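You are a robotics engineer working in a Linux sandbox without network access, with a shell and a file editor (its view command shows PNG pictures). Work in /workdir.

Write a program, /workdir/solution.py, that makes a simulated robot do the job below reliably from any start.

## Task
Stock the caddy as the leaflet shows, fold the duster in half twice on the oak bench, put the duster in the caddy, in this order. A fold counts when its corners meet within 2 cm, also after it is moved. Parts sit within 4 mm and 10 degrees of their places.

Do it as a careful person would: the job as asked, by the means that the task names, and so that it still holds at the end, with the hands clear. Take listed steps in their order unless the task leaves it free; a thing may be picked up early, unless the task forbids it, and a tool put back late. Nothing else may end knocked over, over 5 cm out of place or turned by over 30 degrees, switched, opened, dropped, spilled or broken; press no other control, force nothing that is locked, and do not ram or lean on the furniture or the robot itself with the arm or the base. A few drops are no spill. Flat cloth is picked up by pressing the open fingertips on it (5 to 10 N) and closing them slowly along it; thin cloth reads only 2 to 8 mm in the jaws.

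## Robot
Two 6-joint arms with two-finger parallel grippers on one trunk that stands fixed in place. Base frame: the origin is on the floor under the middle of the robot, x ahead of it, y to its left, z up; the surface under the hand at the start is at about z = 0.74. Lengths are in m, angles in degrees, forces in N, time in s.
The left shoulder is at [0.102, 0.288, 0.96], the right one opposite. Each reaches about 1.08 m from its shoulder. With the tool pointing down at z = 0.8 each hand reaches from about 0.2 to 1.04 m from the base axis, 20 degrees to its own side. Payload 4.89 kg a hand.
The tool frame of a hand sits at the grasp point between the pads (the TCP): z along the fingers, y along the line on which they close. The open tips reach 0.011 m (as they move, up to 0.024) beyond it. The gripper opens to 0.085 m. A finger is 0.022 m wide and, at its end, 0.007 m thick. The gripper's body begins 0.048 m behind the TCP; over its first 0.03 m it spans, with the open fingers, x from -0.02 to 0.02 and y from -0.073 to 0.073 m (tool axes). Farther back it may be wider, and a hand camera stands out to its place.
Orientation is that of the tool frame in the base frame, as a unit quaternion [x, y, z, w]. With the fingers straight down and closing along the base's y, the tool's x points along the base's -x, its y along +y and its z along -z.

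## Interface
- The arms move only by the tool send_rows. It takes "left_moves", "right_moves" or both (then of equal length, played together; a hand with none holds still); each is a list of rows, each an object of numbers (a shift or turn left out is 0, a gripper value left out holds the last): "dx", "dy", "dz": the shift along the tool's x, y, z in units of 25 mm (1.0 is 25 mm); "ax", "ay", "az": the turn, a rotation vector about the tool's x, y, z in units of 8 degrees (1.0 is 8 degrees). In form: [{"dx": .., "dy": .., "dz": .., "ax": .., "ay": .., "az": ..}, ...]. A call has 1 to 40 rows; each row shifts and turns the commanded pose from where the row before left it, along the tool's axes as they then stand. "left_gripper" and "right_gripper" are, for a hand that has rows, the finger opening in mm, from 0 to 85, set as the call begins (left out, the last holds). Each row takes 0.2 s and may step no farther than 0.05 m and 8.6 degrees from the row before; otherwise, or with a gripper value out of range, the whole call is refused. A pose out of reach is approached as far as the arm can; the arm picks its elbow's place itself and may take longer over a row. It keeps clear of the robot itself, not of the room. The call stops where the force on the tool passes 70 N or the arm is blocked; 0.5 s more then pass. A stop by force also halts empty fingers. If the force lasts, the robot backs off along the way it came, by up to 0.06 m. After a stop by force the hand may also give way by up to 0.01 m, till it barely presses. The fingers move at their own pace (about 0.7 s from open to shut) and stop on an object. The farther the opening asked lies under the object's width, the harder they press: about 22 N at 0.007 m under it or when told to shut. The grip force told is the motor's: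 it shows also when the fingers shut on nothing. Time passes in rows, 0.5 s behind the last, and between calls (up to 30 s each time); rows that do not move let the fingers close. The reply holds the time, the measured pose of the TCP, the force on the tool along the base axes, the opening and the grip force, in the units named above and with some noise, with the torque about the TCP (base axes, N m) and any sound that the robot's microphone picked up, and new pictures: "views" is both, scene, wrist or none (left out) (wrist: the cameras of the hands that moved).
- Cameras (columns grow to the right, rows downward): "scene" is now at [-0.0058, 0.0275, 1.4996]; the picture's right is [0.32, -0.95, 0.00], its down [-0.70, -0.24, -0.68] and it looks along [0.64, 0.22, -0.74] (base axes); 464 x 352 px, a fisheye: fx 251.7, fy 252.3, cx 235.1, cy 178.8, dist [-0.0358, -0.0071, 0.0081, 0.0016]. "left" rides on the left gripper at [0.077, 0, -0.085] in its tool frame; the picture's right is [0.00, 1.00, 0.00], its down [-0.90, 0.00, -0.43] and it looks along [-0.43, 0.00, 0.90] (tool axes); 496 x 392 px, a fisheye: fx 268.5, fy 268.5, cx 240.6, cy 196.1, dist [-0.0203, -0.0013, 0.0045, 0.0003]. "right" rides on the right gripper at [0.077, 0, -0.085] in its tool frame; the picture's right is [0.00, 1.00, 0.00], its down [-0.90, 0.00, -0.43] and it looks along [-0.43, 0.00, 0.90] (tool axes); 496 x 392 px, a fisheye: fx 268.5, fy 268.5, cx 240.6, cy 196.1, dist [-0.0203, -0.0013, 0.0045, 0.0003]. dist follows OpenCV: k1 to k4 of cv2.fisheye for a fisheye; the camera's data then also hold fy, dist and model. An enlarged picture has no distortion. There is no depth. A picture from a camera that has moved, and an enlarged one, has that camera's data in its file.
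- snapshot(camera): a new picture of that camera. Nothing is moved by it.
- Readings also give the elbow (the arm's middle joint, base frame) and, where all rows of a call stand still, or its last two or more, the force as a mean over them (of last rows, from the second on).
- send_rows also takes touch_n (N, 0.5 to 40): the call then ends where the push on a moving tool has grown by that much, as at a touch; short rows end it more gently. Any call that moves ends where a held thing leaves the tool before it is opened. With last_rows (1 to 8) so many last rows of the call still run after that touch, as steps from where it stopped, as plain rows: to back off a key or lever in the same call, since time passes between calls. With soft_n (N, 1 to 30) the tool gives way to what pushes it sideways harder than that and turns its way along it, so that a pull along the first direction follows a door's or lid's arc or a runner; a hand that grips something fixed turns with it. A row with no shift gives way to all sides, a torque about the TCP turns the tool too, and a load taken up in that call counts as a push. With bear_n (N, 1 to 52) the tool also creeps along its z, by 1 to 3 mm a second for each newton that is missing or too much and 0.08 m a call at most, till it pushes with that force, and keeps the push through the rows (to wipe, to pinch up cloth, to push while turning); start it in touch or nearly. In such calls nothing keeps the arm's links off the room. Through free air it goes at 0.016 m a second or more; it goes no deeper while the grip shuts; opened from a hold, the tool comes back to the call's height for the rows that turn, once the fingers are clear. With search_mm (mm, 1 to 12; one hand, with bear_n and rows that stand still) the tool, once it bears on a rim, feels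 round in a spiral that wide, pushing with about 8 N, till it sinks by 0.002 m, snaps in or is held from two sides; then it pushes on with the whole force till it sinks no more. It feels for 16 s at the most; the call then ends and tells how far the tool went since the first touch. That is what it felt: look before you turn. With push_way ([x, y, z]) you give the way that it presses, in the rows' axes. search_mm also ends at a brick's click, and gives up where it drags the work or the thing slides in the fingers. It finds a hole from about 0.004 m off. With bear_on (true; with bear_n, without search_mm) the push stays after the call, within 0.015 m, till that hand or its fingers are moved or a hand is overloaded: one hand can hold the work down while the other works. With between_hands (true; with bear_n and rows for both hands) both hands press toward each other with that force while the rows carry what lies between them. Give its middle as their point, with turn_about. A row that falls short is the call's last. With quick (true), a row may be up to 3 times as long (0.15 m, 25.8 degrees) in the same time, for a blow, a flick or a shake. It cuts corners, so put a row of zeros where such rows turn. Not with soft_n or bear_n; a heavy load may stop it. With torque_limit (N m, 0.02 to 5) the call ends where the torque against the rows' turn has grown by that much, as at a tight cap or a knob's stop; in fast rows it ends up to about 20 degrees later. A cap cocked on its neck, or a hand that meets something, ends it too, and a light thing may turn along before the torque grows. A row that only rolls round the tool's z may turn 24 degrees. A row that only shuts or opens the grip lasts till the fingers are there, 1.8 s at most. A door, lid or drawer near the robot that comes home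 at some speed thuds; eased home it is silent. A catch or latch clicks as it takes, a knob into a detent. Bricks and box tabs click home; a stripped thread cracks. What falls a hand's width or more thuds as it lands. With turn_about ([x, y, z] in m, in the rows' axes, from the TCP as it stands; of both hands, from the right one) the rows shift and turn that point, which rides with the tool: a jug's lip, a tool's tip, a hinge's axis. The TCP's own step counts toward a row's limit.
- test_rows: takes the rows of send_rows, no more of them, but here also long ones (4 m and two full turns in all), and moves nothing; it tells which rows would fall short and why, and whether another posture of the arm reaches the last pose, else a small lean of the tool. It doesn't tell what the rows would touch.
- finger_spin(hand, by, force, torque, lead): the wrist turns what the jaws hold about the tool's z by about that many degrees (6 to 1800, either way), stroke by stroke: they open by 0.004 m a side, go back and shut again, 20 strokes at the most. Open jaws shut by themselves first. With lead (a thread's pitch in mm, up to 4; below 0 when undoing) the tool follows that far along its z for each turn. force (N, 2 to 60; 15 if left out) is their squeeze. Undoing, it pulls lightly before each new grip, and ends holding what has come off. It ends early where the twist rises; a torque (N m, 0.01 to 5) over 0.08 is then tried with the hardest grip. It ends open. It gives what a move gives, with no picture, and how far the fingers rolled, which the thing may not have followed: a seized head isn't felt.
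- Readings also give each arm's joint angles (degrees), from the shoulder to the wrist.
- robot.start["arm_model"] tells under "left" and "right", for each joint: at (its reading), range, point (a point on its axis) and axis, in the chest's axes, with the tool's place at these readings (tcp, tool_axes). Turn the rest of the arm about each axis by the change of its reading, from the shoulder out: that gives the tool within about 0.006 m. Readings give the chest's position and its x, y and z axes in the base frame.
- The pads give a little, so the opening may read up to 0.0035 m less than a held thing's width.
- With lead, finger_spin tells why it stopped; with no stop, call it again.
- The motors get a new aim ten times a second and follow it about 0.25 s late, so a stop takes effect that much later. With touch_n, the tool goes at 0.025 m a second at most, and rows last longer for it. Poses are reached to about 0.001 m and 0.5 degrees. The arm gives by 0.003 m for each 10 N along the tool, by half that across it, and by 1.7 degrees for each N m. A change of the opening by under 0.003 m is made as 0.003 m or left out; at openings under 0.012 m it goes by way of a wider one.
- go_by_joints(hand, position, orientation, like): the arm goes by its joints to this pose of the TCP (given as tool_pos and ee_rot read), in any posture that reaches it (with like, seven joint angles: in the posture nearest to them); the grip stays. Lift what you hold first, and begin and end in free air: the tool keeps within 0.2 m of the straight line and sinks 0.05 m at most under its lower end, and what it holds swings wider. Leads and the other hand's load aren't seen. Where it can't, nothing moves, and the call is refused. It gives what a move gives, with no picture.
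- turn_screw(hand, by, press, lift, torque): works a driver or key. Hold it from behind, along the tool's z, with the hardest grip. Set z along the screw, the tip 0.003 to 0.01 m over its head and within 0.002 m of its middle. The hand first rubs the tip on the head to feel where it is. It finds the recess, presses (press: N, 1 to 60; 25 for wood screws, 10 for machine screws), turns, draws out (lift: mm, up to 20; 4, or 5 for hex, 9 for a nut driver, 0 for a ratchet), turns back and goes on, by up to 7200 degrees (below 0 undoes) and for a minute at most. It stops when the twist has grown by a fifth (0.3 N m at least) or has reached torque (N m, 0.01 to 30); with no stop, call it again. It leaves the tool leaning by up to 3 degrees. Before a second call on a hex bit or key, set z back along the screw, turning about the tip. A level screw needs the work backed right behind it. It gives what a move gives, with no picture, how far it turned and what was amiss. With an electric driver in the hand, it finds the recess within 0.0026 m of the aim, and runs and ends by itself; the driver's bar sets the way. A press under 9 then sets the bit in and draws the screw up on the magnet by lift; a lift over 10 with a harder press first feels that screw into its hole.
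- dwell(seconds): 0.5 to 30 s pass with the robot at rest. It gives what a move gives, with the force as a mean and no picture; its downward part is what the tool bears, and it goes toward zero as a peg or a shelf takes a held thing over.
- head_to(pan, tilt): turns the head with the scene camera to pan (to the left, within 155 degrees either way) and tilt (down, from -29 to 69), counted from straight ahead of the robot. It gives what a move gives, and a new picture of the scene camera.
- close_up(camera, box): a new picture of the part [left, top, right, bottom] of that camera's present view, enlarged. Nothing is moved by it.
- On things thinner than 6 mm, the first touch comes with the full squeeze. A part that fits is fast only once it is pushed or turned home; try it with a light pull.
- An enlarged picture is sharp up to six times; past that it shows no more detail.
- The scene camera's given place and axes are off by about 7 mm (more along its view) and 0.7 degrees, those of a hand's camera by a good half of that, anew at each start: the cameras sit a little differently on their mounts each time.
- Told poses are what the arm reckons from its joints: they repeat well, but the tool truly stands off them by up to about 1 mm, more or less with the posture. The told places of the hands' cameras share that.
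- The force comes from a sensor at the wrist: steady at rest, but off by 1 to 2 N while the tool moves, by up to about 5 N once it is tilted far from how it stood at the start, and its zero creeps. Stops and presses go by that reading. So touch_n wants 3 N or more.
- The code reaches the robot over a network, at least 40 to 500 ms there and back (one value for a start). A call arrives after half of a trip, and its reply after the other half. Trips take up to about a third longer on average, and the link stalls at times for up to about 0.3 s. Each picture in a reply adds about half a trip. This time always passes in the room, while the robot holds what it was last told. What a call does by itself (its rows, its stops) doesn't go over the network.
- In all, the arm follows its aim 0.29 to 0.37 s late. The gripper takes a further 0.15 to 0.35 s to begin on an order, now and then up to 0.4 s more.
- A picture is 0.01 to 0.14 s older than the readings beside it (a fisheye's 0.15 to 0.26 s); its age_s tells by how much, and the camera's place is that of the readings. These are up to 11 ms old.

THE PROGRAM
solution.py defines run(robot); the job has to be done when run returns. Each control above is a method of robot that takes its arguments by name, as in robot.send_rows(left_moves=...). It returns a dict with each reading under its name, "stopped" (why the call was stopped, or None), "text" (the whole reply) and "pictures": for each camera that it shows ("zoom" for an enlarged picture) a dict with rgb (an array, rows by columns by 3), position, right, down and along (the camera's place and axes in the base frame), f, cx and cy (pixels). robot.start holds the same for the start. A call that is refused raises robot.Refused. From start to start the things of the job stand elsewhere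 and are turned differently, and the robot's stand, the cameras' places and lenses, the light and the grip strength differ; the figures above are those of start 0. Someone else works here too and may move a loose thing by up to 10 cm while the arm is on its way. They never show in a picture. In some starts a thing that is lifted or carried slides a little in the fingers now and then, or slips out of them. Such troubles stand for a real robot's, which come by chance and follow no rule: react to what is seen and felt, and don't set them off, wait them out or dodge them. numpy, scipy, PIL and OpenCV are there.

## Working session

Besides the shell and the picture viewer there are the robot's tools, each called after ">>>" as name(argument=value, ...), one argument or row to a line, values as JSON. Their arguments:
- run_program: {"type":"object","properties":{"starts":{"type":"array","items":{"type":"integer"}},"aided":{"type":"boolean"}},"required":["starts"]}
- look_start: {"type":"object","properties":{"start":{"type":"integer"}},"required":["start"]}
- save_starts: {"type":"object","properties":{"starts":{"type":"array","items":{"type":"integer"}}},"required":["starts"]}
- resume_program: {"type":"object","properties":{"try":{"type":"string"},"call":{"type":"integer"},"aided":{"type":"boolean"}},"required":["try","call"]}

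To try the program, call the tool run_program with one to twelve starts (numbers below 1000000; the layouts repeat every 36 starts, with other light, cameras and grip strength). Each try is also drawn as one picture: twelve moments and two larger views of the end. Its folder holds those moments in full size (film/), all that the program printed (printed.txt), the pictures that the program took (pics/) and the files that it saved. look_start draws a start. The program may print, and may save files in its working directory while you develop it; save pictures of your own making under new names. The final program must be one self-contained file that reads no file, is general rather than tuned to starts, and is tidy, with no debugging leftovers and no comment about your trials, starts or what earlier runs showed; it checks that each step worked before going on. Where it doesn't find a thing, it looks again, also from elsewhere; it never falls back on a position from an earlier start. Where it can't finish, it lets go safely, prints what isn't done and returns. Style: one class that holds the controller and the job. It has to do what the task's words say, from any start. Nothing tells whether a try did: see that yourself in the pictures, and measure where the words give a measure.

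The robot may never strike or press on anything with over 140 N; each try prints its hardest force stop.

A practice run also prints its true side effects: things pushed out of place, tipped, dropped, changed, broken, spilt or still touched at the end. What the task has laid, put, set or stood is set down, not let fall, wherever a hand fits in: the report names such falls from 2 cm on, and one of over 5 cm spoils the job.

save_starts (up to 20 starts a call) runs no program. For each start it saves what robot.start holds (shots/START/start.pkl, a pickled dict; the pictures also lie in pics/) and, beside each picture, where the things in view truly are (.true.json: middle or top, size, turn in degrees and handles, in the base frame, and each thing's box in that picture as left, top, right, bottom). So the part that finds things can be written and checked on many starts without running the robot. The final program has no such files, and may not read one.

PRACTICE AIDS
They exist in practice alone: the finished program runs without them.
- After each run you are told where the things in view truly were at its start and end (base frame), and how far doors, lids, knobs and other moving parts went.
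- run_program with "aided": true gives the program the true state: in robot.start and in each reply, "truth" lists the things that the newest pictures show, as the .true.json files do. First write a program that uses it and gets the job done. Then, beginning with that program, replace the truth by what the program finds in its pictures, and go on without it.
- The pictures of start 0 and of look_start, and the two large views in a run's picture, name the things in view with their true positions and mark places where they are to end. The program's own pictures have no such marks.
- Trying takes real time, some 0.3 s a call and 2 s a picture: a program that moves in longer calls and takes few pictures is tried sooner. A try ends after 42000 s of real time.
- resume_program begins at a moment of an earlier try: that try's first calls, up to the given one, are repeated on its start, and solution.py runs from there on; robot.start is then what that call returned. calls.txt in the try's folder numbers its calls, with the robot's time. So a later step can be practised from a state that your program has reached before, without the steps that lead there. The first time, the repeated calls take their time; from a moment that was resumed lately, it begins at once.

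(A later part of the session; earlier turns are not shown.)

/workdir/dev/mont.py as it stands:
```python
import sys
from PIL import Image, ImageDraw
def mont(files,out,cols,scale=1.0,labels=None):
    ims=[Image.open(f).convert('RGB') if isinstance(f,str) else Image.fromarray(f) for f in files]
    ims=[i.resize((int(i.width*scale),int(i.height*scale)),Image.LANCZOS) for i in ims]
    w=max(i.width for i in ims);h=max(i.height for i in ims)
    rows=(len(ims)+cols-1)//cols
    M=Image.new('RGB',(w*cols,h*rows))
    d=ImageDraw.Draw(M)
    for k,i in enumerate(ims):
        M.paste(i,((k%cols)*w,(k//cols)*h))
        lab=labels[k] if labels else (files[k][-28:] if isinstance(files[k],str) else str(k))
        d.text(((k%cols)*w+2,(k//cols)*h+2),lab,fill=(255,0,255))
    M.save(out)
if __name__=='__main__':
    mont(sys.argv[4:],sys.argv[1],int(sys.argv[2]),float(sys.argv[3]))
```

>>> run_program(
  starts=[0,1,2,3,4,5,7,13,22,23,26,31],
  aided=true,
)

```text
start 0: the program crashed; ended at 251 s after 109 calls; force stops 0; side effects: none; picture: runs/010_start0/film.png
truly, at the start (base frame, m): stubby brush middle [0.499, 0.344, 0.786], turned -158.0 degrees; air puffer middle [0.643, 0.434, 0.795], turned 141.0 degrees; cleaner bottle middle [0.582, 0.459, 0.785], turned 41.0 degrees; swab tube middle [0.435, 0.467, 0.783], turned -29.0 degrees; duster middle [0.638, 0.136, 0.759], its own corners [[0.581, 0.111, 0.741], [0.549, 0.187, 0.741], [0.624, 0.12, 0.776], [0.659, 0.075, 0.741]], 21% lying open; oak bench top [0.678, 0.08, 0.74], turned -90.0 degrees; caddy top [0.521, -0.225, 0.746], turned -90.0 degrees; cleaning job board middle [0.548, 0.415, 0.744], turned -90.0 degrees; caddy middle [0.548, -0.225, 0.755], turned -90.0 degrees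; leaflet middle [0.846, 0.062, 0.873], turned -99.0 degrees
truly, at the end (base frame, m): stubby brush middle [0.499, 0.344, 0.786], turned -158.0 degrees; air puffer middle [0.643, 0.434, 0.795], turned 141.0 degrees; cleaner bottle middle [0.582, 0.459, 0.785], turned 41.0 degrees; swab tube middle [0.435, 0.467, 0.783], turned -29.0 degrees; duster middle [0.532, 0.022, 0.754], its own corners [[0.44, -0.123, 0.741], [0.547, 0.019, 0.741], [0.492, 0.204, 0.741], [0.502, -0.036, 0.741]], 31% lying open; oak bench top [0.678, 0.08, 0.74], turned -90.0 degrees; leaflet middle [0.846, 0.062, 0.873], turned -99.0 degrees; cleaning job board middle [0.548, 0.415, 0.744], turned -90.0 degrees; caddy middle [0.548, -0.229, 0.755], turned -89.0 degrees
Traceback (most recent call last):
  File "solution.py", line 340, in run
    C=s.smooth(n)
  File "solution.py", line 332, in smooth
    out,a,C=s.survey(f'it{it}')
            ~~~~~~~~^^^^^^^^^^^
  File "solution.py", line 252, in survey
    img,P=ortho(z,s.W); C=s.cloth(tag); out,a=outline(img,P); print('  area',round(a,4),'t',s.last['time_s'],'real',int(time.time()-s.t0))
                                              ~~~~~~~^^^^^^^
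  File "solution.py", line 130, in outline
    c=max(cv2.findContours(m,cv2.RETR_EXTERNAL,cv2.CHAIN_APPROX_NONE)[0],key=cv2.contourArea)[:,0]
      ~~~^^^^^^^^^^^^^^^^^^^^^^^^^^^^^^^^^^^^^^^^^^^^^^^^^^^^^^^^^^^^^^^^^^^^^^^^^^^^^^^^^^^^
ValueError: max() iterable argument is empty

start 1: the program ran to its end; ended at 110 s after 46 calls; force stops 0; side effects: none; picture: runs/010_start1/film.png
truly, at the start (base frame, m): stubby brush middle [0.679, 0.364, 0.786], turned -134.0 degrees; air puffer middle [0.487, 0.298, 0.795], turned -100.0 degrees; cleaner bottle middle [0.474, 0.385, 0.785], turned 51.0 degrees; swab tube middle [0.609, 0.349, 0.783], turned -93.0 degrees; duster middle [0.688, 0.004, 0.761], its own corners [[0.632, -0.032, 0.741], [0.588, 0.054, 0.741], [0.728, -0.046, 0.779], [0.7, -0.05, 0.745]], 21% lying open; oak bench top [0.728, -0.02, 0.74], turned -90.0 degrees; caddy top [0.571, -0.325, 0.746], turned -90.0 degrees; caddy middle [0.598, -0.325, 0.755], turned -90.0 degrees; cleaning job board middle [0.59, 0.312, 0.744], turned -91.0 degrees; leaflet middle [0.874, 0.042, 0.873], turned -96.0 degrees
truly, at the end (base frame, m): stubby brush middle [0.679, 0.364, 0.786], turned -134.0 degrees; air puffer middle [0.487, 0.298, 0.795], turned -100.0 degrees; cleaner bottle middle [0.474, 0.385, 0.785], turned 51.0 degrees; swab tube middle [0.609, 0.349, 0.783], turned -93.0 degrees; duster middle [0.559, -0.094, 0.761], its own corners [[0.569, -0.218, 0.741], [0.456, -0.121, 0.741], [0.57, 0.021, 0.743], [0.636, 0.008, 0.741]], 25% lying open; oak bench top [0.728, -0.02, 0.74], turned -90.0 degrees; caddy top [0.571, -0.325, 0.746], turned -90.0 degrees; cleaning job board middle [0.59, 0.312, 0.744], turned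 -91.0 degrees; leaflet middle [0.874, 0.042, 0.873], turned -96.0 degrees

start 2: the program crashed; ended at 121 s after 54 calls; force stops 0; side effects: none; picture: runs/010_start2/film.png
truly, at the start (base frame, m): stubby brush middle [0.524, 0.291, 0.786], turned -1.0 degrees; air puffer middle [0.649, 0.345, 0.795], turned 60.0 degrees; cleaner bottle middle [0.656, 0.254, 0.754], turned 0.0 degrees; swab tube middle [0.483, 0.337, 0.783], turned -104.0 degrees; duster middle [0.684, 0.045, 0.758], its own corners [[0.628, 0.005, 0.741], [0.589, 0.09, 0.741], [0.742, 0.022, 0.741], [0.697, -0.048, 0.741]], 24% lying open; oak bench top [0.728, 0.03, 0.74], turned -90.0 degrees; caddy top [0.571, -0.275, 0.746], turned -90.0 degrees; caddy middle [0.598, -0.275, 0.755], turned -90.0 degrees; cleaning job board middle [0.598, 0.365, 0.744], turned -90.0 degrees; leaflet middle [0.895, 0.088, 0.873], turned -85.0 degrees
truly, at the end (base frame, m): stubby brush middle [0.524, 0.291, 0.786], turned -1.0 degrees; air puffer middle [0.649, 0.345, 0.795], turned 60.0 degrees; cleaner bottle middle [0.656, 0.254, 0.754], turned 0.0 degrees; swab tube middle [0.483, 0.337, 0.783], turned -104.0 degrees; duster middle [0.586, -0.005, 0.755], its own corners [[0.633, 0.126, 0.741], [0.607, 0.056, 0.742], [0.557, -0.066, 0.742], [0.558, -0.121, 0.741]], 33% lying open; oak bench top [0.728, 0.03, 0.74], turned -90.0 degrees; caddy top [0.571, -0.275, 0.746], turned -90.0 degrees; leaflet middle [0.895, 0.088, 0.873], turned -85.0 degrees; caddy middle [0.598, -0.275, 0.755], turned -90.0 degrees; cleaning job board middle [0.598, 0.365, 0.744], turned -90.0 degrees
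Traceback (most recent call last):
  File "solution.py", line 340, in run
    C=s.smooth(n)
  File "solution.py", line 332, in smooth
    out,a,C=s.survey(f'it{it}')
            ~~~~~~~~^^^^^^^^^^^
  File "solution.py", line 252, in survey
    img,P=ortho(z,s.W); C=s.cloth(tag); out,a=outline(img,P); print('  area',round(a,4),'t',s.last['time_s'],'real',int(time.time()-s.t0))
                                              ~~~~~~~^^^^^^^
  File "solution.py", line 130, in outline
    c=max(cv2.findContours(m,cv2.RETR_EXTERNAL,cv2.CHAIN_APPROX_NONE)[0],key=cv2.contourArea)[:,0]
      ~~~^^^^^^^^^^^^^^^^^^^^^^^^^^^^^^^^^^^^^^^^^^^^^^^^^^^^^^^^^^^^^^^^^^^^^^^^^^^^^^^^^^^^
ValueError: max() iterable argument is empty

start 3: the program ran to its end; ended at 291 s after 116 calls; force stops 0; side effects: none; picture: runs/010_start3/film.png
truly, at the start (base frame, m): stubby brush middle [0.761, 0.425, 0.752], turned -92.0 degrees; air puffer middle [0.623, 0.42, 0.795], turned -4.0 degrees; cleaner bottle middle [0.509, 0.29, 0.754], turned -2.0 degrees; swab tube middle [0.555, 0.484, 0.783], turned 78.0 degrees; duster middle [0.614, 0.087, 0.759], its own corners [[0.54, 0.021, 0.741], [0.505, 0.121, 0.741], [0.723, 0.087, 0.759], [0.638, 0.004, 0.741]], 26% lying open; oak bench top [0.728, 0.08, 0.74], turned -90.0 degrees; caddy top [0.571, -0.225, 0.746], turned -90.0 degrees; caddy middle [0.598, -0.225, 0.755], turned -90.0 degrees; cleaning job board middle [0.598, 0.415, 0.744], turned -90.0 degrees; leaflet middle [0.891, 0.15, 0.873], turned -87.0 degrees
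truly, at the end (base frame, m): stubby brush middle [0.761, 0.425, 0.752], turned -92.0 degrees; air puffer middle [0.623, 0.42, 0.795], turned -4.0 degrees; cleaner bottle middle [0.649, 0.275, 0.754], turned 74.0 degrees; swab tube middle [0.555, 0.484, 0.783], turned 78.0 degrees; duster middle [0.56, 0.122, 0.757], its own corners [[0.605, -0.033, 0.751], [0.587, 0.134, 0.741], [0.512, 0.077, 0.753], [0.686, 0.188, 0.741]], 28% lying open; oak bench top [0.728, 0.08, 0.74], turned -90.0 degrees; caddy top [0.552, -0.228, 0.746], turned -82.0 degrees; cleaning job board middle [0.598, 0.415, 0.744], turned -90.0 degrees; leaflet middle [0.891, 0.15, 0.873], turned -87.0 degrees

start 4: the program ran to its end; ended at 91 s after 46 calls; force stops 0; side effects: none; picture: runs/010_start4/film.png
truly, at the start (base frame, m): stubby brush middle [0.639, 0.45, 0.786], turned -144.0 degrees; air puffer middle [0.513, 0.48, 0.795], turned -8.0 degrees; cleaner bottle middle [0.668, 0.387, 0.785], turned 97.0 degrees; swab tube middle [0.597, 0.461, 0.783], turned 119.0 degrees; duster middle [0.718, 0.129, 0.762], its own corners [[0.663, 0.102, 0.741], [0.637, 0.184, 0.741], [0.799, 0.139, 0.741], [0.748, 0.027, 0.741]], 22% lying open; oak bench top [0.778, 0.13, 0.74], turned -90.0 degrees; caddy top [0.621, -0.175, 0.746], turned -90.0 degrees; cleaning job board middle [0.623, 0.431, 0.744], turned -103.0 degrees; caddy middle [0.648, -0.175, 0.755], turned -90.0 degrees
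truly, at the end (base frame, m): stubby brush middle [0.639, 0.45, 0.786], turned -144.0 degrees; air puffer middle [0.513, 0.48, 0.795], turned -8.0 degrees; cleaner bottle middle [0.668, 0.387, 0.785], turned 97.0 degrees; swab tube middle [0.597, 0.461, 0.783], turned 119.0 degrees; duster middle [0.661, 0.197, 0.757], its own corners [[0.717, 0.184, 0.741], [0.668, 0.214, 0.742], [0.624, 0.128, 0.741], [0.575, 0.174, 0.741]], 20% lying open; oak bench top [0.778, 0.13, 0.74], turned -90.0 degrees; caddy top [0.621, -0.175, 0.746], turned -90.0 degrees; cleaning job board middle [0.623, 0.431, 0.744], turned -103.0 degrees; leaflet middle [0.958, 0.215, 0.873], turned -83.0 degrees; caddy middle [0.648, -0.175, 0.755], turned -90.0 degrees

start 5: the program ran to its end; ended at 153 s after 64 calls; force stops 0; side effects: none; picture: runs/010_start5/film.png
truly, at the start (base frame, m): stubby brush middle [0.577, 0.311, 0.786], turned -43.0 degrees; air puffer middle [0.426, 0.362, 0.795], turned 84.0 degrees; cleaner bottle middle [0.454, 0.432, 0.785], turned 13.0 degrees; swab tube middle [0.665, 0.39, 0.783], turned 20.0 degrees; duster middle [0.619, 0.037, 0.759], its own corners [[0.56, -0.011, 0.741], [0.527, 0.083, 0.741], [0.69, 0.0, 0.741], [0.666, -0.058, 0.741]], 22% lying open; oak bench top [0.678, 0.03, 0.74], turned -90.0 degrees; caddy top [0.521, -0.275, 0.746], turned -90.0 degrees; cleaning job board middle [0.548, 0.365, 0.744], turned -90.0 degrees; caddy middle [0.548, -0.275, 0.755], turned -90.0 degrees; leaflet middle [0.851, 0.035, 0.873], turned -96.0 degrees
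truly, at the end (base frame, m): stubby brush middle [0.577, 0.311, 0.786], turned -43.0 degrees; air puffer middle [0.426, 0.362, 0.795], turned 84.0 degrees; cleaner bottle middle [0.454, 0.432, 0.785], turned 13.0 degrees; swab tube middle [0.665, 0.39, 0.783], turned 20.0 degrees; duster middle [0.526, 0.068, 0.755], its own corners [[0.629, 0.1, 0.741], [0.595, 0.053, 0.741], [0.552, 0.032, 0.741], [0.489, 0.032, 0.741]], 28% lying open; oak bench top [0.678, 0.03, 0.74], turned -90.0 degrees; caddy top [0.521, -0.275, 0.746], turned -90.0 degrees; cleaning job board middle [0.548, 0.365, 0.744], turned -90.0 degrees; leaflet middle [0.851, 0.035, 0.873], turned -96.0 degrees; caddy middle [0.548, -0.275, 0.755], turned -90.0 degrees

start 7: the program crashed; ended at 30 s after 18 calls; force stops 0; side effects: none; picture: runs/010_start7/film.png
truly, at the start (base frame, m): stubby brush middle [0.58, 0.335, 0.786], turned 75.0 degrees; air puffer middle [0.772, 0.321, 0.795], turned -52.0 degrees; cleaner bottle middle [0.665, 0.342, 0.785], turned -105.0 degrees; swab tube middle [0.535, 0.411, 0.783], turned -122.0 degrees; duster middle [0.701, 0.088, 0.759], its own corners [[0.617, 0.042, 0.743], [0.614, 0.15, 0.741], [0.683, 0.078, 0.789], [0.701, -0.017, 0.741]], 22% lying open; oak bench top [0.778, 0.03, 0.74], turned -90.0 degrees; caddy top [0.621, -0.275, 0.746], turned -90.0 degrees; cleaning job board middle [0.648, 0.365, 0.744], turned -90.0 degrees; caddy middle [0.648, -0.275, 0.755], turned -90.0 degrees
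truly, at the end (base frame, m): stubby brush middle [0.58, 0.335, 0.786], turned 75.0 degrees; air puffer middle [0.772, 0.321, 0.795], turned -52.0 degrees; cleaner bottle middle [0.665, 0.342, 0.785], turned -105.0 degrees; swab tube middle [0.535, 0.411, 0.783], turned -122.0 degrees; duster middle [0.668, 0.068, 0.756], its own corners [[0.594, 0.0, 0.741], [0.577, 0.131, 0.741], [0.69, 0.017, 0.741], [0.621, -0.026, 0.741]], 31% lying open; oak bench top [0.778, 0.03, 0.74], turned -90.0 degrees; caddy top [0.621, -0.275, 0.746], turned -90.0 degrees; leaflet middle [0.957, 0.008, 0.873], turned -89.0 degrees; cleaning job board middle [0.648, 0.365, 0.744], turned -90.0 degrees; caddy middle [0.648, -0.275, 0.755], turned -90.0 degrees
Traceback (most recent call last):
  File "solution.py", line 340, in run
    C=s.smooth(n)
  File "solution.py", line 332, in smooth
    out,a,C=s.survey(f'it{it}')
            ~~~~~~~~^^^^^^^^^^^
  File "solution.py", line 252, in survey
    img,P=ortho(z,s.W); C=s.cloth(tag); out,a=outline(img,P); print('  area',round(a,4),'t',s.last['time_s'],'real',int(time.time()-s.t0))
                                              ~~~~~~~^^^^^^^
  File "solution.py", line 130, in outline
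    c=max(cv2.findContours(m,cv2.RETR_EXTERNAL,cv2.CHAIN_APPROX_NONE)[0],key=cv2.contourArea)[:,0]
      ~~~^^^^^^^^^^^^^^^^^^^^^^^^^^^^^^^^^^^^^^^^^^^^^^^^^^^^^^^^^^^^^^^^^^^^^^^^^^^^^^^^^^^^
ValueError: max() iterable argument is empty

start 13: the program ran to its end; ended at 254 s after 100 calls; force stops 0; side effects: none; picture: runs/010_start13/film.png
truly, at the start (base frame, m): stubby brush middle [0.537, 0.244, 0.786], turned -151.0 degrees; air puffer middle [0.497, 0.119, 0.761], turned -23.0 degrees; cleaner bottle middle [0.43, 0.313, 0.785], turned 53.0 degrees; swab tube middle [0.387, 0.247, 0.749], turned -93.0 degrees; duster middle [0.571, -0.045, 0.763], its own corners [[0.525, -0.095, 0.741], [0.488, -0.007, 0.741], [0.573, -0.06, 0.797], [0.589, -0.136, 0.741]], 19% lying open; oak bench top [0.678, -0.07, 0.74], turned -90.0 degrees; caddy top [0.521, -0.375, 0.746], turned -90.0 degrees; caddy middle [0.548, -0.375, 0.755], turned -90.0 degrees; cleaning job board middle [0.548, 0.265, 0.744], turned -90.0 degrees; leaflet middle [0.837, 0.036, 0.873], turned -95.0 degrees
truly, at the end (base frame, m): stubby brush middle [0.564, 0.185, 0.759], turned -130.0 degrees; air puffer middle [0.457, 0.169, 0.759], turned 43.0 degrees; cleaner bottle middle [0.43, 0.319, 0.785], turned 52.0 degrees; swab tube middle [0.387, 0.247, 0.749], turned -93.0 degrees; duster middle [0.502, -0.023, 0.753], its own corners [[0.504, 0.031, 0.745], [0.509, 0.158, 0.741], [0.52, -0.032, 0.741], [0.496, -0.191, 0.761]], 43% lying open; oak bench top [0.678, -0.07, 0.74], turned -90.0 degrees; caddy top [0.521, -0.378, 0.746], turned -89.0 degrees; cleaning job board middle [0.547, 0.269, 0.744], turned -92.0 degrees; leaflet middle [0.837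, 0.036, 0.873], turned -95.0 degrees

start 22: the program ran to its end; ended at 305 s after 124 calls; force stops 0; side effects: none; picture: runs/010_start22/film.png
truly, at the start (base frame, m): stubby brush middle [0.493, 0.339, 0.786], turned 45.0 degrees; air puffer middle [0.668, 0.241, 0.795], turned -75.0 degrees; cleaner bottle middle [0.543, 0.32, 0.785], turned -101.0 degrees; swab tube middle [0.654, 0.387, 0.783], turned -114.0 degrees; duster middle [0.606, -0.007, 0.757], its own corners [[0.545, -0.045, 0.741], [0.492, 0.009, 0.744], [0.672, -0.014, 0.741], [0.618, -0.083, 0.746]], 25% lying open; oak bench top [0.678, -0.02, 0.74], turned -90.0 degrees; caddy top [0.521, -0.325, 0.746], turned -90.0 degrees; cleaning job board middle [0.548, 0.315, 0.744], turned -90.0 degrees; caddy middle [0.548, -0.325, 0.755], turned -90.0 degrees; leaflet middle [0.863, 0.05, 0.873], turned -95.0 degrees
truly, at the end (base frame, m): stubby brush middle [0.493, 0.339, 0.786], turned 45.0 degrees; air puffer middle [0.668, 0.241, 0.795], turned -75.0 degrees; cleaner bottle middle [0.543, 0.32, 0.785], turned -101.0 degrees; swab tube middle [0.654, 0.387, 0.783], turned -114.0 degrees; duster middle [0.567, 0.001, 0.744], its own corners [[0.481, 0.153, 0.741], [0.653, 0.147, 0.743], [0.67, -0.161, 0.748], [0.449, -0.148, 0.741]], 80% lying open; oak bench top [0.678, -0.02, 0.74], turned -90.0 degrees; caddy top [0.521, -0.325, 0.746], turned -90.0 degrees; cleaning job board middle [0.548, 0.315, 0.744], turned -90.0 degrees; leaflet middle [0.863, 0.05, 0.873], turned -95.0 degrees

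start 23: the program crashed; ended at 106 s after 44 calls; force stops 0; side effects: none; picture: runs/010_start23/film.png
truly, at the start (base frame, m): stubby brush middle [0.675, 0.386, 0.786], turned -141.0 degrees; air puffer middle [0.568, 0.428, 0.795], turned 125.0 degrees; cleaner bottle middle [0.656, 0.435, 0.785], turned -86.0 degrees; swab tube middle [0.489, 0.286, 0.783], turned 144.0 degrees; duster middle [0.635, 0.096, 0.761], its own corners [[0.574, 0.032, 0.742], [0.548, 0.137, 0.747], [0.641, 0.07, 0.798], [0.634, 0.023, 0.741]], 20% lying open; oak bench top [0.678, 0.03, 0.74], turned -90.0 degrees; caddy top [0.521, -0.275, 0.746], turned -90.0 degrees; cleaning job board middle [0.566, 0.359, 0.744], turned -88.0 degrees; leaflet middle [0.846, 0.015, 0.873], turned -87.0 degrees; caddy middle [0.548, -0.275, 0.755], turned -90.0 degrees
truly, at the end (base frame, m): stubby brush middle [0.675, 0.386, 0.786], turned -141.0 degrees; air puffer middle [0.568, 0.428, 0.795], turned 125.0 degrees; cleaner bottle middle [0.656, 0.435, 0.785], turned -86.0 degrees; swab tube middle [0.489, 0.286, 0.783], turned 144.0 degrees; duster middle [0.55, 0.012, 0.758], its own corners [[0.527, 0.109, 0.741], [0.546, 0.126, 0.748], [0.467, -0.01, 0.762], [0.502, -0.019, 0.741]], 24% lying open; oak bench top [0.678, 0.03, 0.74], turned -90.0 degrees; caddy top [0.521, -0.275, 0.746], turned -90.0 degrees; leaflet middle [0.846, 0.015, 0.873], turned -87.0 degrees; cleaning job board middle [0.566, 0.359, 0.744], turned -88.0 degrees; caddy middle [0.548, -0.275, 0.755], turned -90.0 degrees
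Traceback (most recent call last):
  File "solution.py", line 340, in run
    C=s.smooth(n)
  File "solution.py", line 332, in smooth
    out,a,C=s.survey(f'it{it}')
            ~~~~~~~~^^^^^^^^^^^
  File "solution.py", line 252, in survey
    img,P=ortho(z,s.W); C=s.cloth(tag); out,a=outline(img,P); print('  area',round(a,4),'t',s.last['time_s'],'real',int(time.time()-s.t0))
                                              ~~~~~~~^^^^^^^
  File "solution.py", line 130, in outline
    c=max(cv2.findContours(m,cv2.RETR_EXTERNAL,cv2.CHAIN_APPROX_NONE)[0],key=cv2.contourArea)[:,0]
      ~~~^^^^^^^^^^^^^^^^^^^^^^^^^^^^^^^^^^^^^^^^^^^^^^^^^^^^^^^^^^^^^^^^^^^^^^^^^^^^^^^^^^^^
ValueError: max() iterable argument is empty

start 26: the program ran to its end; ended at 133 s after 55 calls; force stops 0; side effects: none; picture: runs/010_start26/film.png
truly, at the start (base frame, m): stubby brush middle [0.443, 0.408, 0.786], turned -9.0 degrees; air puffer middle [0.617, 0.301, 0.795], turned 4.0 degrees; cleaner bottle middle [0.547, 0.363, 0.785], turned 150.0 degrees; swab tube middle [0.456, 0.255, 0.749], turned -180.0 degrees; duster middle [0.671, 0.085, 0.76], its own corners [[0.612, 0.067, 0.741], [0.573, 0.132, 0.741], [0.669, 0.057, 0.788], [0.69, 0.01, 0.741]], 21% lying open; oak bench top [0.678, 0.03, 0.74], turned -90.0 degrees; caddy top [0.521, -0.275, 0.746], turned -90.0 degrees; cleaning job board middle [0.548, 0.365, 0.744], turned -90.0 degrees; caddy middle [0.548, -0.275, 0.755], turned -90.0 degrees; leaflet middle [0.855, 0.11, 0.873], turned -82.0 degrees
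truly, at the end (base frame, m): stubby brush middle [0.443, 0.408, 0.786], turned -9.0 degrees; air puffer middle [0.617, 0.301, 0.795], turned 4.0 degrees; cleaner bottle middle [0.547, 0.363, 0.785], turned 150.0 degrees; swab tube middle [0.456, 0.255, 0.749], turned -180.0 degrees; duster middle [0.499, 0.042, 0.76], its own corners [[0.616, 0.059, 0.741], [0.514, 0.139, 0.741], [0.483, -0.02, 0.741], [0.464, -0.019, 0.741]], 26% lying open; oak bench top [0.678, 0.03, 0.74], turned -90.0 degrees; caddy top [0.521, -0.275, 0.746], turned -90.0 degrees; cleaning job board middle [0.548, 0.365, 0.744], turned -90.0 degrees; leaflet middle [0.855, 0.11, 0.873], turned -82.0 degrees

start 31: the program crashed; ended at 22 s after 13 calls; force stops 0; side effects: none; picture: runs/010_start31/film.png
truly, at the start (base frame, m): stubby brush middle [0.67, 0.382, 0.786], turned 106.0 degrees; air puffer middle [0.665, 0.313, 0.795], turned -156.0 degrees; cleaner bottle middle [0.556, 0.328, 0.785], turned 146.0 degrees; swab tube middle [0.502, 0.426, 0.783], turned -99.0 degrees; duster middle [0.619, 0.086, 0.759], its own corners [[0.558, 0.061, 0.741], [0.521, 0.137, 0.741], [0.638, 0.044, 0.786], [0.68, -0.006, 0.752]], 21% lying open; oak bench top [0.678, 0.03, 0.74], turned -90.0 degrees; caddy top [0.521, -0.275, 0.746], turned -90.0 degrees; caddy middle [0.548, -0.275, 0.755], turned -90.0 degrees; leaflet middle [0.819, 0.007, 0.873], turned -96.0 degrees; cleaning job board middle [0.548, 0.365, 0.744], turned -90.0 degrees
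truly, at the end (base frame, m): stubby brush middle [0.67, 0.382, 0.786], turned 106.0 degrees; air puffer middle [0.665, 0.313, 0.795], turned -156.0 degrees; cleaner bottle middle [0.556, 0.328, 0.785], turned 146.0 degrees; swab tube middle [0.502, 0.426, 0.783], turned -99.0 degrees; duster middle [0.619, 0.086, 0.759], its own corners [[0.558, 0.061, 0.741], [0.521, 0.137, 0.741], [0.638, 0.044, 0.786], [0.68, -0.006, 0.752]], 21% lying open; oak bench top [0.678, 0.03, 0.74], turned -90.0 degrees; caddy top [0.521, -0.275, 0.746], turned -90.0 degrees; leaflet middle [0.819, 0.007, 0.873], turned -96.0 degrees; cleaning job board middle [0.548, 0.365, 0.744], turned -90.0 degrees; caddy middle [0.548, -0.275, 0.755], turned -90.0 degrees
Traceback (most recent call last):
  File "solution.py", line 340, in run
    C=s.smooth(n)
  File "solution.py", line 332, in smooth
    out,a,C=s.survey(f'it{it}')
            ~~~~~~~~^^^^^^^^^^^
  File "solution.py", line 252, in survey
    img,P=ortho(z,s.W); C=s.cloth(tag); out,a=outline(img,P); print('  area',round(a,4),'t',s.last['time_s'],'real',int(time.time()-s.t0))
                                              ~~~~~~~^^^^^^^
  File "solution.py", line 130, in outline
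    c=max(cv2.findContours(m,cv2.RETR_EXTERNAL,cv2.CHAIN_APPROX_NONE)[0],key=cv2.contourArea)[:,0]
      ~~~^^^^^^^^^^^^^^^^^^^^^^^^^^^^^^^^^^^^^^^^^^^^^^^^^^^^^^^^^^^^^^^^^^^^^^^^^^^^^^^^^^^^
ValueError: max() iterable argument is empty
```

```bash
cd /workdir; head -22 runs/010_start1/log.txt | cut -c1-200; for n in 1 31 7 4 5 26 2 23; do echo == $n; grep -E "^(PAIR|ONE|PINCH|NOREACH|STOP|SHORT|STRETCH|laid|FLAT)" runs/010_start$n/log.txt | cut -c1-130 | sed 's/np\.//g' | head -14; done
```

```text
left hand would fall short: row 1 (row 1: the arm would meet the other arm; short by 0.37 m and 0.0 degrees; no clear posture reaches the last pose from here)
heap corners [[0.632, -0.032, 0.741], [0.588, 0.054, 0.741], [0.728, -0.046, 0.779], [0.7, -0.05, 0.745]] open 0.21 top 0.808 sides [0.097 0.176 0.044 0.07 ]
  area 0.0206 t 7.9 real 6
ONE 0 right True 120
PINCH w 50 {'right': (0.0036, 0.7633)}
it0 corners [[0.569, -0.218, 0.741], [0.456, -0.121, 0.741], [0.57, 0.021, 0.743], [0.636, 0.008, 0.741]] open 0.25 top 0.797 sides [0.149 0.182 0.067 0.236]
  area 0.0226 t 40.7 real 110
ONE 1 left True 99
SHORT left 0.125 time_s: 47.8 left_tool_pos: [0.6105, 0.0286, 0.8941] left_ee_rot: [-0.357, 0.934, 0.002, -0.001] left_wrist_force: [0.5, 0.7, -0.2] left_torque: [-0.09, 0.07, -0.01] left_grip_width: 
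NOREACH
SHORT left 0.327 time_s: 49.5 left_tool_pos: [0.6108, 0.0287, 0.895] left_ee_rot: [-0.357, 0.934, 0.002, -0.001] left_wrist_force: [0.6, 0.4, -0.1] left_torque: [-0.07, 0.08, -0.01] left_grip_width: 0
it1 corners [[0.569, -0.218, 0.741], [0.456, -0.121, 0.741], [0.57, 0.021, 0.743], [0.636, 0.008, 0.741]] open 0.25 top 0.797 sides [0.149 0.182 0.067 0.236]
  area 0.0162 t 50.6 real 121
ONE 2 right True 66
SHORT right 0.421 time_s: 55.4 left_tool_pos: [0.6107, 0.0287, 0.895] left_ee_rot: [-0.357, 0.934, 0.002, -0.001] left_wrist_force: [0.6, 0.3, 0.0] left_torque: [-0.06, 0.09, -0.02] left_grip_width: 0
NOREACH
it2 corners [[0.569, -0.218, 0.741], [0.456, -0.121, 0.741], [0.57, 0.021, 0.743], [0.636, 0.008, 0.741]] open 0.25 top 0.797 sides [0.149 0.182 0.067 0.236]
  area 0.0226 t 59.4 real 130
ONE 3 left True 100
SHORT left 0.119 time_s: 66.2 left_tool_pos: [0.6102, 0.0213, 0.8905] left_ee_rot: [-0.364, 0.931, -0.001, -0.002] left_wrist_force: [1.0, 0.6, -0.4] left_torque: [-0.09, 0.14, -0.01] left_grip_width:
NOREACH
it3 corners [[0.569, -0.218, 0.741], [0.456, -0.121, 0.741], [0.57, 0.021, 0.743], [0.636, 0.008, 0.741]] open 0.25 top 0.797 sides [0.149 0.182 0.067 0.236]
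== 1
ONE 0 right True 120
PINCH w 50 {'right': (0.0036, 0.7633)}
ONE 1 left True 99
SHORT left 0.125 time_s: 47.8 left_tool_pos: [0.6105, 0.0286, 0.8941] left_ee_rot: [-0.357, 0.934, 0.002, -0.001] left_wrist_force
NOREACH
SHORT left 0.327 time_s: 49.5 left_tool_pos: [0.6108, 0.0287, 0.895] left_ee_rot: [-0.357, 0.934, 0.002, -0.001] left_wrist_force:
ONE 2 right True 66
SHORT right 0.421 time_s: 55.4 left_tool_pos: [0.6107, 0.0287, 0.895] left_ee_rot: [-0.357, 0.934, 0.002, -0.001] left_wrist_force
NOREACH
ONE 3 left True 100
SHORT left 0.119 time_s: 66.2 left_tool_pos: [0.6102, 0.0213, 0.8905] left_ee_rot: [-0.364, 0.931, -0.001, -0.002] left_wrist_forc
NOREACH
ONE 4 left True 99
SHORT left 0.127 time_s: 76.6 left_tool_pos: [0.6105, 0.0314, 0.8961] left_ee_rot: [-0.363, 0.932, 0.0, -0.001] left_wrist_force: 
== 31
ONE 0 left True 106
SHORT left 0.113 time_s: 13.1 left_tool_pos: [0.5624, 0.0829, 0.8864] left_ee_rot: [0.821, 0.571, -0.002, 0.0] left_wrist_force: [
NOREACH
SHORT left 0.326 time_s: 14.7 left_tool_pos: [0.5621, 0.0829, 0.8875] left_ee_rot: [0.821, 0.571, -0.001, 0.001] left_wrist_force:
ONE 1 right True 111
SHORT right 0.325 time_s: 19.4 left_tool_pos: [0.5622, 0.083, 0.8874] left_ee_rot: [0.821, 0.571, -0.001, 0.001] left_wrist_force:
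NOREACH
SHORT right 0.03 time_s: 21.1 left_tool_pos: [0.5621, 0.0829, 0.8874] left_ee_rot: [0.821, 0.571, -0.001, 0.001] left_wrist_force:
SHORT left 0.326 time_s: 21.1 left_tool_pos: [0.5621, 0.0829, 0.8874] left_ee_rot: [0.821, 0.571, -0.001, 0.001] left_wrist_force:
== 7
SHORT right 0.017 time_s: 4.7 left_tool_pos: [0.6079, 0.3803, 1.0093] left_ee_rot: [0.0, 1.0, 0.0, 0.001] left_wrist_force: [0.0, 
ONE 0 left True 82
PINCH w 50 {'left': (0.008, 0.766)}
SHORT right 0.35 time_s: 20.9 left_tool_pos: [0.6459, 0.0713, 0.7798] left_ee_rot: [-0.399, 0.917, 0.0, 0.002] left_wrist_force: [
SHORT left 0.33 time_s: 23.4 left_tool_pos: [0.6451, 0.0649, 0.9165] left_ee_rot: [-0.341, 0.94, 0.004, 0.0] left_wrist_force: [0.
SHORT left 0.23 time_s: 24.4 left_tool_pos: [0.6451, 0.0649, 0.9165] left_ee_rot: [-0.341, 0.94, 0.004, 0.0] left_wrist_force: [-0
SHORT left 0.07 time_s: 26.9 left_tool_pos: [0.6447, 0.0673, 0.9176] left_ee_rot: [-0.341, 0.94, 0.003, 0.0] left_wrist_force: [0.
SHORT right 0.017 time_s: 28.4 left_tool_pos: [0.6447, 0.0673, 0.9176] left_ee_rot: [-0.341, 0.94, 0.003, 0.0] left_wrist_force: [
SHORT left 0.328 time_s: 28.4 left_tool_pos: [0.6447, 0.0673, 0.9176] left_ee_rot: [-0.341, 0.94, 0.003, 0.0] left_wrist_force: [1
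== 4
SHORT right 0.069 time_s: 5.1 left_tool_pos: [0.6076, 0.4828, 1.0124] left_ee_rot: [0.0, 1.0, 0.001, 0.001] left_wrist_force: [-0.
ONE 0 right True 95
PINCH w 50 {'right': (0.0024, 0.7627)}
SHORT right 0.164 time_s: 27.4 left_tool_pos: [0.6078, 0.4806, 1.0096] left_ee_rot: [0.0, 1.0, 0.0, -0.001] left_wrist_force: [-0.
SHORT right 0.389 time_s: 28.5 left_tool_pos: [0.6079, 0.4803, 1.0097] left_ee_rot: [0.0, 1.0, 0.0, -0.001] left_wrist_force: [-0.
SHORT right 0.048 time_s: 31.7 left_tool_pos: [0.6078, 0.4798, 1.0095] left_ee_rot: [0.0, 1.0, 0.0, -0.001] left_wrist_force: [-0.
SHORT right 0.056 time_s: 33.7 left_tool_pos: [0.6078, 0.4801, 1.0095] left_ee_rot: [0.0, 1.0, 0.0, -0.001] left_wrist_force: [-1.
ONE 1 left True 104
SHORT left 0.112 time_s: 41.6 left_tool_pos: [0.5995, 0.2021, 0.8863] left_ee_rot: [-0.233, 0.973, 0.001, -0.001] left_wrist_force
NOREACH
SHORT right 0.056 time_s: 43.3 left_tool_pos: [0.5995, 0.2026, 0.8925] left_ee_rot: [-0.232, 0.973, 0.0, -0.001] left_wrist_force:
SHORT left 0.301 time_s: 43.3 left_tool_pos: [0.5995, 0.2026, 0.8925] left_ee_rot: [-0.232, 0.973, 0.0, -0.001] left_wrist_force: 
ONE 2 left True 81
SHORT left 0.118 time_s: 49.0 left_tool_pos: [0.5995, 0.2026, 0.8925] left_ee_rot: [-0.232, 0.973, 0.0, -0.001] left_wrist_force: 
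== 5
ONE 0 right True 94
PINCH w 50 {'right': (0.0023, 0.7632)}
ONE 1 left True 91
PINCH w 50 {'left': (0.0016, 0.762)}
SHORT right 0.402 time_s: 62.6 left_tool_pos: [0.5254, 0.0916, 0.7742] left_ee_rot: [-0.385, 0.923, 0.0, -0.001] left_wrist_force:
SHORT left 0.239 time_s: 65.6 left_tool_pos: [0.5204, 0.0507, 1.0051] left_ee_rot: [-0.005, 1.0, 0.001, -0.001] left_wrist_force: 
SHORT left 0.301 time_s: 67.0 left_tool_pos: [0.5202, 0.0505, 1.0058] left_ee_rot: [-0.002, 1.0, 0.001, -0.001] left_wrist_force: 
SHORT left 0.072 time_s: 70.5 left_tool_pos: [0.5202, 0.0505, 1.0057] left_ee_rot: [-0.002, 1.0, 0.001, -0.001] left_wrist_force: 
SHORT right 0.09 time_s: 72.5 left_tool_pos: [0.5189, 0.0912, 1.0059] left_ee_rot: [-0.002, 1.0, 0.0, -0.001] left_wrist_force: [-
SHORT left 0.289 time_s: 72.5 left_tool_pos: [0.5189, 0.0912, 1.0059] left_ee_rot: [-0.002, 1.0, 0.0, -0.001] left_wrist_force: [-
ONE 2 left True 69
PINCH w 50 {'left': (0.0027, 0.7624)}
SHORT right 0.403 time_s: 94.2 left_tool_pos: [0.5597, 0.0863, 0.7758] left_ee_rot: [-0.189, 0.982, -0.003, 0.0] left_wrist_force:
SHORT left 0.238 time_s: 97.2 left_tool_pos: [0.5437, 0.0467, 1.0071] left_ee_rot: [0.136, 0.991, -0.002, 0.0] left_wrist_force: [
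== 26
ONE 0 left True 76
SHORT left 0.117 time_s: 12.5 left_tool_pos: [0.5878, 0.1385, 0.8899] left_ee_rot: [0.196, 0.981, -0.001, -0.003] left_wrist_force
NOREACH
SHORT left 0.281 time_s: 14.4 left_tool_pos: [0.5878, 0.1387, 0.89] left_ee_rot: [0.196, 0.981, -0.002, -0.003] left_wrist_force: 
ONE 1 right True 142
SHORT right 0.361 time_s: 20.3 left_tool_pos: [0.5878, 0.1387, 0.89] left_ee_rot: [0.196, 0.981, -0.002, -0.003] left_wrist_force:
NOREACH
SHORT left 0.279 time_s: 22.2 left_tool_pos: [0.5879, 0.1387, 0.8951] left_ee_rot: [0.196, 0.981, -0.002, -0.003] left_wrist_force
ONE 2 right True 137
PINCH w 50 {'right': (0.004, 0.7636)}
ONE 3 left True 117
PINCH w 50 {'left': (0.0032, 0.7649)}
SHORT right 0.402 time_s: 81.6 left_tool_pos: [0.5105, 0.0597, 0.7773] left_ee_rot: [-0.331, 0.944, 0.001, 0.003] left_wrist_force
SHORT left 0.228 time_s: 84.3 left_tool_pos: [0.5111, 0.03, 1.0104] left_ee_rot: [0.046, 0.999, 0.0, -0.002] left_wrist_force: [-0
== 2
ONE 0 right True 91
PINCH w 50 {'right': (0.0032, 0.7628)}
ONE 1 left True 52
SHORT left 0.111 time_s: 46.1 left_tool_pos: [0.6076, 0.0579, 0.8851] left_ee_rot: [0.83, 0.558, 0.0, 0.0] left_wrist_force: [0.5,
NOREACH
ONE 2 left True 52
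SHORT left 0.108 time_s: 57.4 left_tool_pos: [0.6068, 0.0528, 0.8827] left_ee_rot: [0.846, 0.533, -0.004, -0.003] left_wrist_force
NOREACH
ONE 3 left True 53
SHORT left 0.109 time_s: 69.0 left_tool_pos: [0.607, 0.0528, 0.8838] left_ee_rot: [0.833, 0.553, -0.001, 0.002] left_wrist_force: 
NOREACH
ONE 4 left True 53
SHORT left 0.108 time_s: 80.6 left_tool_pos: [0.6064, 0.0552, 0.8826] left_ee_rot: [0.832, 0.555, 0.0, -0.002] left_wrist_force: [
NOREACH
== 23
ONE 0 right True 84
PINCH w 50 {'right': (0.0048, 0.7621)}
ONE 1 right True 98
PINCH w 50 {'right': (0.0024, 0.7632)}
ONE 2 left True 132
PINCH w 50 {'left': (0.0112, 0.7636)}
SHORT right 0.402 time_s: 96.2 left_tool_pos: [0.553, 0.0508, 0.7767] left_ee_rot: [0.749, 0.662, 0.0, 0.002] left_wrist_force: [-
SHORT left 0.232 time_s: 98.3 left_tool_pos: [0.5382, 0.0245, 1.0066] left_ee_rot: [0.735, 0.678, -0.001, -0.001] left_wrist_force
SHORT left 0.32 time_s: 99.5 left_tool_pos: [0.5382, 0.0247, 1.0062] left_ee_rot: [0.735, 0.678, -0.001, 0.0] left_wrist_force: [-
SHORT left 0.072 time_s: 102.5 left_tool_pos: [0.5382, 0.0246, 1.0062] left_ee_rot: [0.735, 0.678, -0.001, 0.0] left_wrist_force: 
SHORT right 0.09 time_s: 104.2 left_tool_pos: [0.5355, 0.0543, 1.0062] left_ee_rot: [0.686, 0.728, -0.002, 0.001] left_wrist_force
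SHORT left 0.327 time_s: 104.2 left_tool_pos: [0.5355, 0.0543, 1.0062] left_ee_rot: [0.686, 0.728, -0.002, 0.001] left_wrist_force
```

```bash
cd /workdir; for n in 22 0 3 13; do echo == $n; grep -E "^(PAIR|ONE|PINCH|NOREACH|STOP|SHORT|STRETCH|laid|FLAT)" runs/010_start$n/log.txt | cut -c1-110 | sed 's/np\.//g; s/time_s.*//' | head -40; done; python3 dev/mont.py /tmp/m.png 4 0.68 $(ls runs/010_start22/o0*.png) $(ls runs/010_start22/pics/*zoom.png | head -0)
```

```text
== 22
ONE 0 left True 71
PINCH w 50 {'left': (0.0024, 0.7627)}
ONE 1 right True 86
PINCH w 50 {'right': (0.0024, 0.7624)}
PAIR 2 -1.92 [(False_, 143), (True_, 50)] 0.238 -67
PINCH w 50 {'left': (0.0036, 0.7623), 'right': (0.0036, 0.761)}
STOP stopped in row 9 (right hand): the force on the tool changed by as much as was asked; the commanded pose 
SHORT left 0.046 
SHORT right 0.046 
STRETCH 0.198 0.238 [-0.2 -2.2 -1.1] [ 0.3  2.4 -1.1] 0.0036 0.0036
laid 0.0036 0.0036
PAIR 3 4.67 [(True_, 89), (True_, 86)] 0.242 -107
PINCH w 50 {'left': (0.0028, 0.7618), 'right': (0.0028, 0.7616)}
STOP stopped in row 15 (left hand): the force on the tool changed by as much as was asked; the commanded pose 
SHORT left 0.023 
SHORT right 0.023 
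STRETCH 0.21 0.284 [-0.8 -1.2 -0.5] [0.  1.7 0. ] 0.0028 0.0028
laid 0.0028 0.0028
PAIR 4 3.03 [(False_, 91), (True_, 88)] 0.319 -99
PINCH w 50 {'left': (0.0024, 0.7616), 'right': (0.0028, 0.7613)}
STOP stopped in row 5 (right hand): the force on the tool changed by as much as was asked; the commanded pose 
SHORT left 0.018 
SHORT right 0.018 
STRETCH 0.279 0.294 [-0.2 -0.3 -0.4] [-0.8  1.4  0.1] 0.0024 0.0028
laid 0.0024 0.0028
PAIR 5 2.72 [(False_, 95), (True_, 84)] 0.318 -100
PINCH w 50 {'left': (0.0112, 0.7614), 'right': (0.0132, 0.7616)}
STOP stopped in row 4 (left hand): the force on the tool changed by as much as was asked; the commanded pose n
SHORT left 0.02 
SHORT right 0.02 
STRETCH 0.281 0.291 [-0.1  0.4 -1. ] [0.1 0.6 0. ] 0.0112 0.0032
laid 0.0112 0.0024
PAIR 6 2.51 [(False_, 98), (True_, 92)] 0.315 -100
PINCH w 50 {'left': (0.0024, 0.7614), 'right': (0.0108, 0.7615)}
STOP stopped in row 6 (right hand): the force on the tool changed by as much as was asked; the commanded pose 
SHORT left 0.019 
SHORT right 0.018 
STRETCH 0.276 0.293 [-0.1 -1.9 -0.9] [-0.6  2.6  0.2] 0.0024 0.0108
laid 0.0024 0.0108
PAIR 7 2.51 [(False_, 95), (True_, 83)] 0.32 -101
== 0
ONE 0 left True 85
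PINCH w 50 {'left': (0.0041, 0.7644)}
SHORT right 0.381 
SHORT left 0.344 
SHORT left 0.21 
SHORT left 0.048 
ONE 1 left True 49
PINCH w 50 {'left': (0.0024, 0.7644)}
SHORT right 0.382 
SHORT left 0.282 
SHORT left 0.252 
ONE 2 left True 54
PINCH w 50 {'left': (0.0041, 0.7612)}
SHORT right 0.381 
SHORT left 0.134 
SHORT left 0.4 
SHORT left 0.045 
ONE 3 right False 88
PINCH w 50 {'right': (0.0041, 0.7609)}
ONE 4 right True 84
PINCH w 50 {'right': (0.0036, 0.7622)}
ONE 5 right True 101
PINCH w 50 {'right': (0.0032, 0.7628)}
ONE 6 right True 111
PINCH w 50 {'right': (0.0027, 0.7659)}
ONE 7 left True 84
PINCH w 50 {'left': (0.0027, 0.7626)}
SHORT right 0.382 
SHORT left 0.282 
SHORT left 0.266 
SHORT left 0.07 
SHORT right 0.044 
SHORT left 0.329 
== 3
SHORT right 0.01 
ONE 0 right True 75
PINCH w 50 {'right': (0.0041, 0.7639)}
SHORT right 0.032 
SHORT right 0.008 
ONE 1 left True 76
PINCH w 50 {'left': (0.0035, 0.7612)}
SHORT right 0.357 
SHORT left 0.31 
SHORT left 0.237 
SHORT left 0.126 
ONE 2 right True 97
SHORT right 0.008 
SHORT right 0.021 
PINCH w 50 {'right': (0.0, 0.7849)}
SHORT right 0.008 
SHORT right 0.02 
PINCH w 65 {'right': (0.0019, 0.7808)}
SHORT right 0.029 
ONE 3 left True 91
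PINCH w 50 {'left': (0.0049, 0.7622)}
SHORT right 0.359 
SHORT left 0.24 
SHORT left 0.293 
ONE 4 right True 80
PINCH w 50 {'right': (0.0027, 0.7623)}
SHORT right 0.029 
SHORT right 0.011 
ONE 5 left True 52
PINCH w 50 {'left': (0.0243, 0.7675)}
SHORT right 0.356 
STOP stopped in row 5 (left hand): the held thing left the tool; the commanded pose is now the measured one
SHORT left 0.338 
SHORT left 0.363 
SHORT left 0.188 
ONE 6 left True 47
PINCH w 50 {'left': (0.0167, 0.7607)}
SHORT right 0.359 
SHORT left 0.149 
SHORT left 0.383 
== 13
ONE 0 right True 93
PINCH w 50 {'right': (0.0032, 0.7635)}
ONE 1 left True 85
PINCH w 50 {'left': (0.0023, 0.7609)}
SHORT left 0.027 
ONE 2 left True 89
PINCH w 50 {'left': (0.0032, 0.7624)}
ONE 3 left True 45
PINCH w 50 {'left': (0.0044, 0.7608)}
ONE 4 left True 52
SHORT left 0.126 
NOREACH
SHORT left 0.31 
ONE 5 left True 124
PINCH w 50 {'left': (0.0037, 0.7645)}
ONE 6 left True 75
PINCH w 50 {'left': (0.0023, 0.761)}
ONE 7 left True 27
PINCH w 50 {'left': (0.0016, 0.7605)}
```

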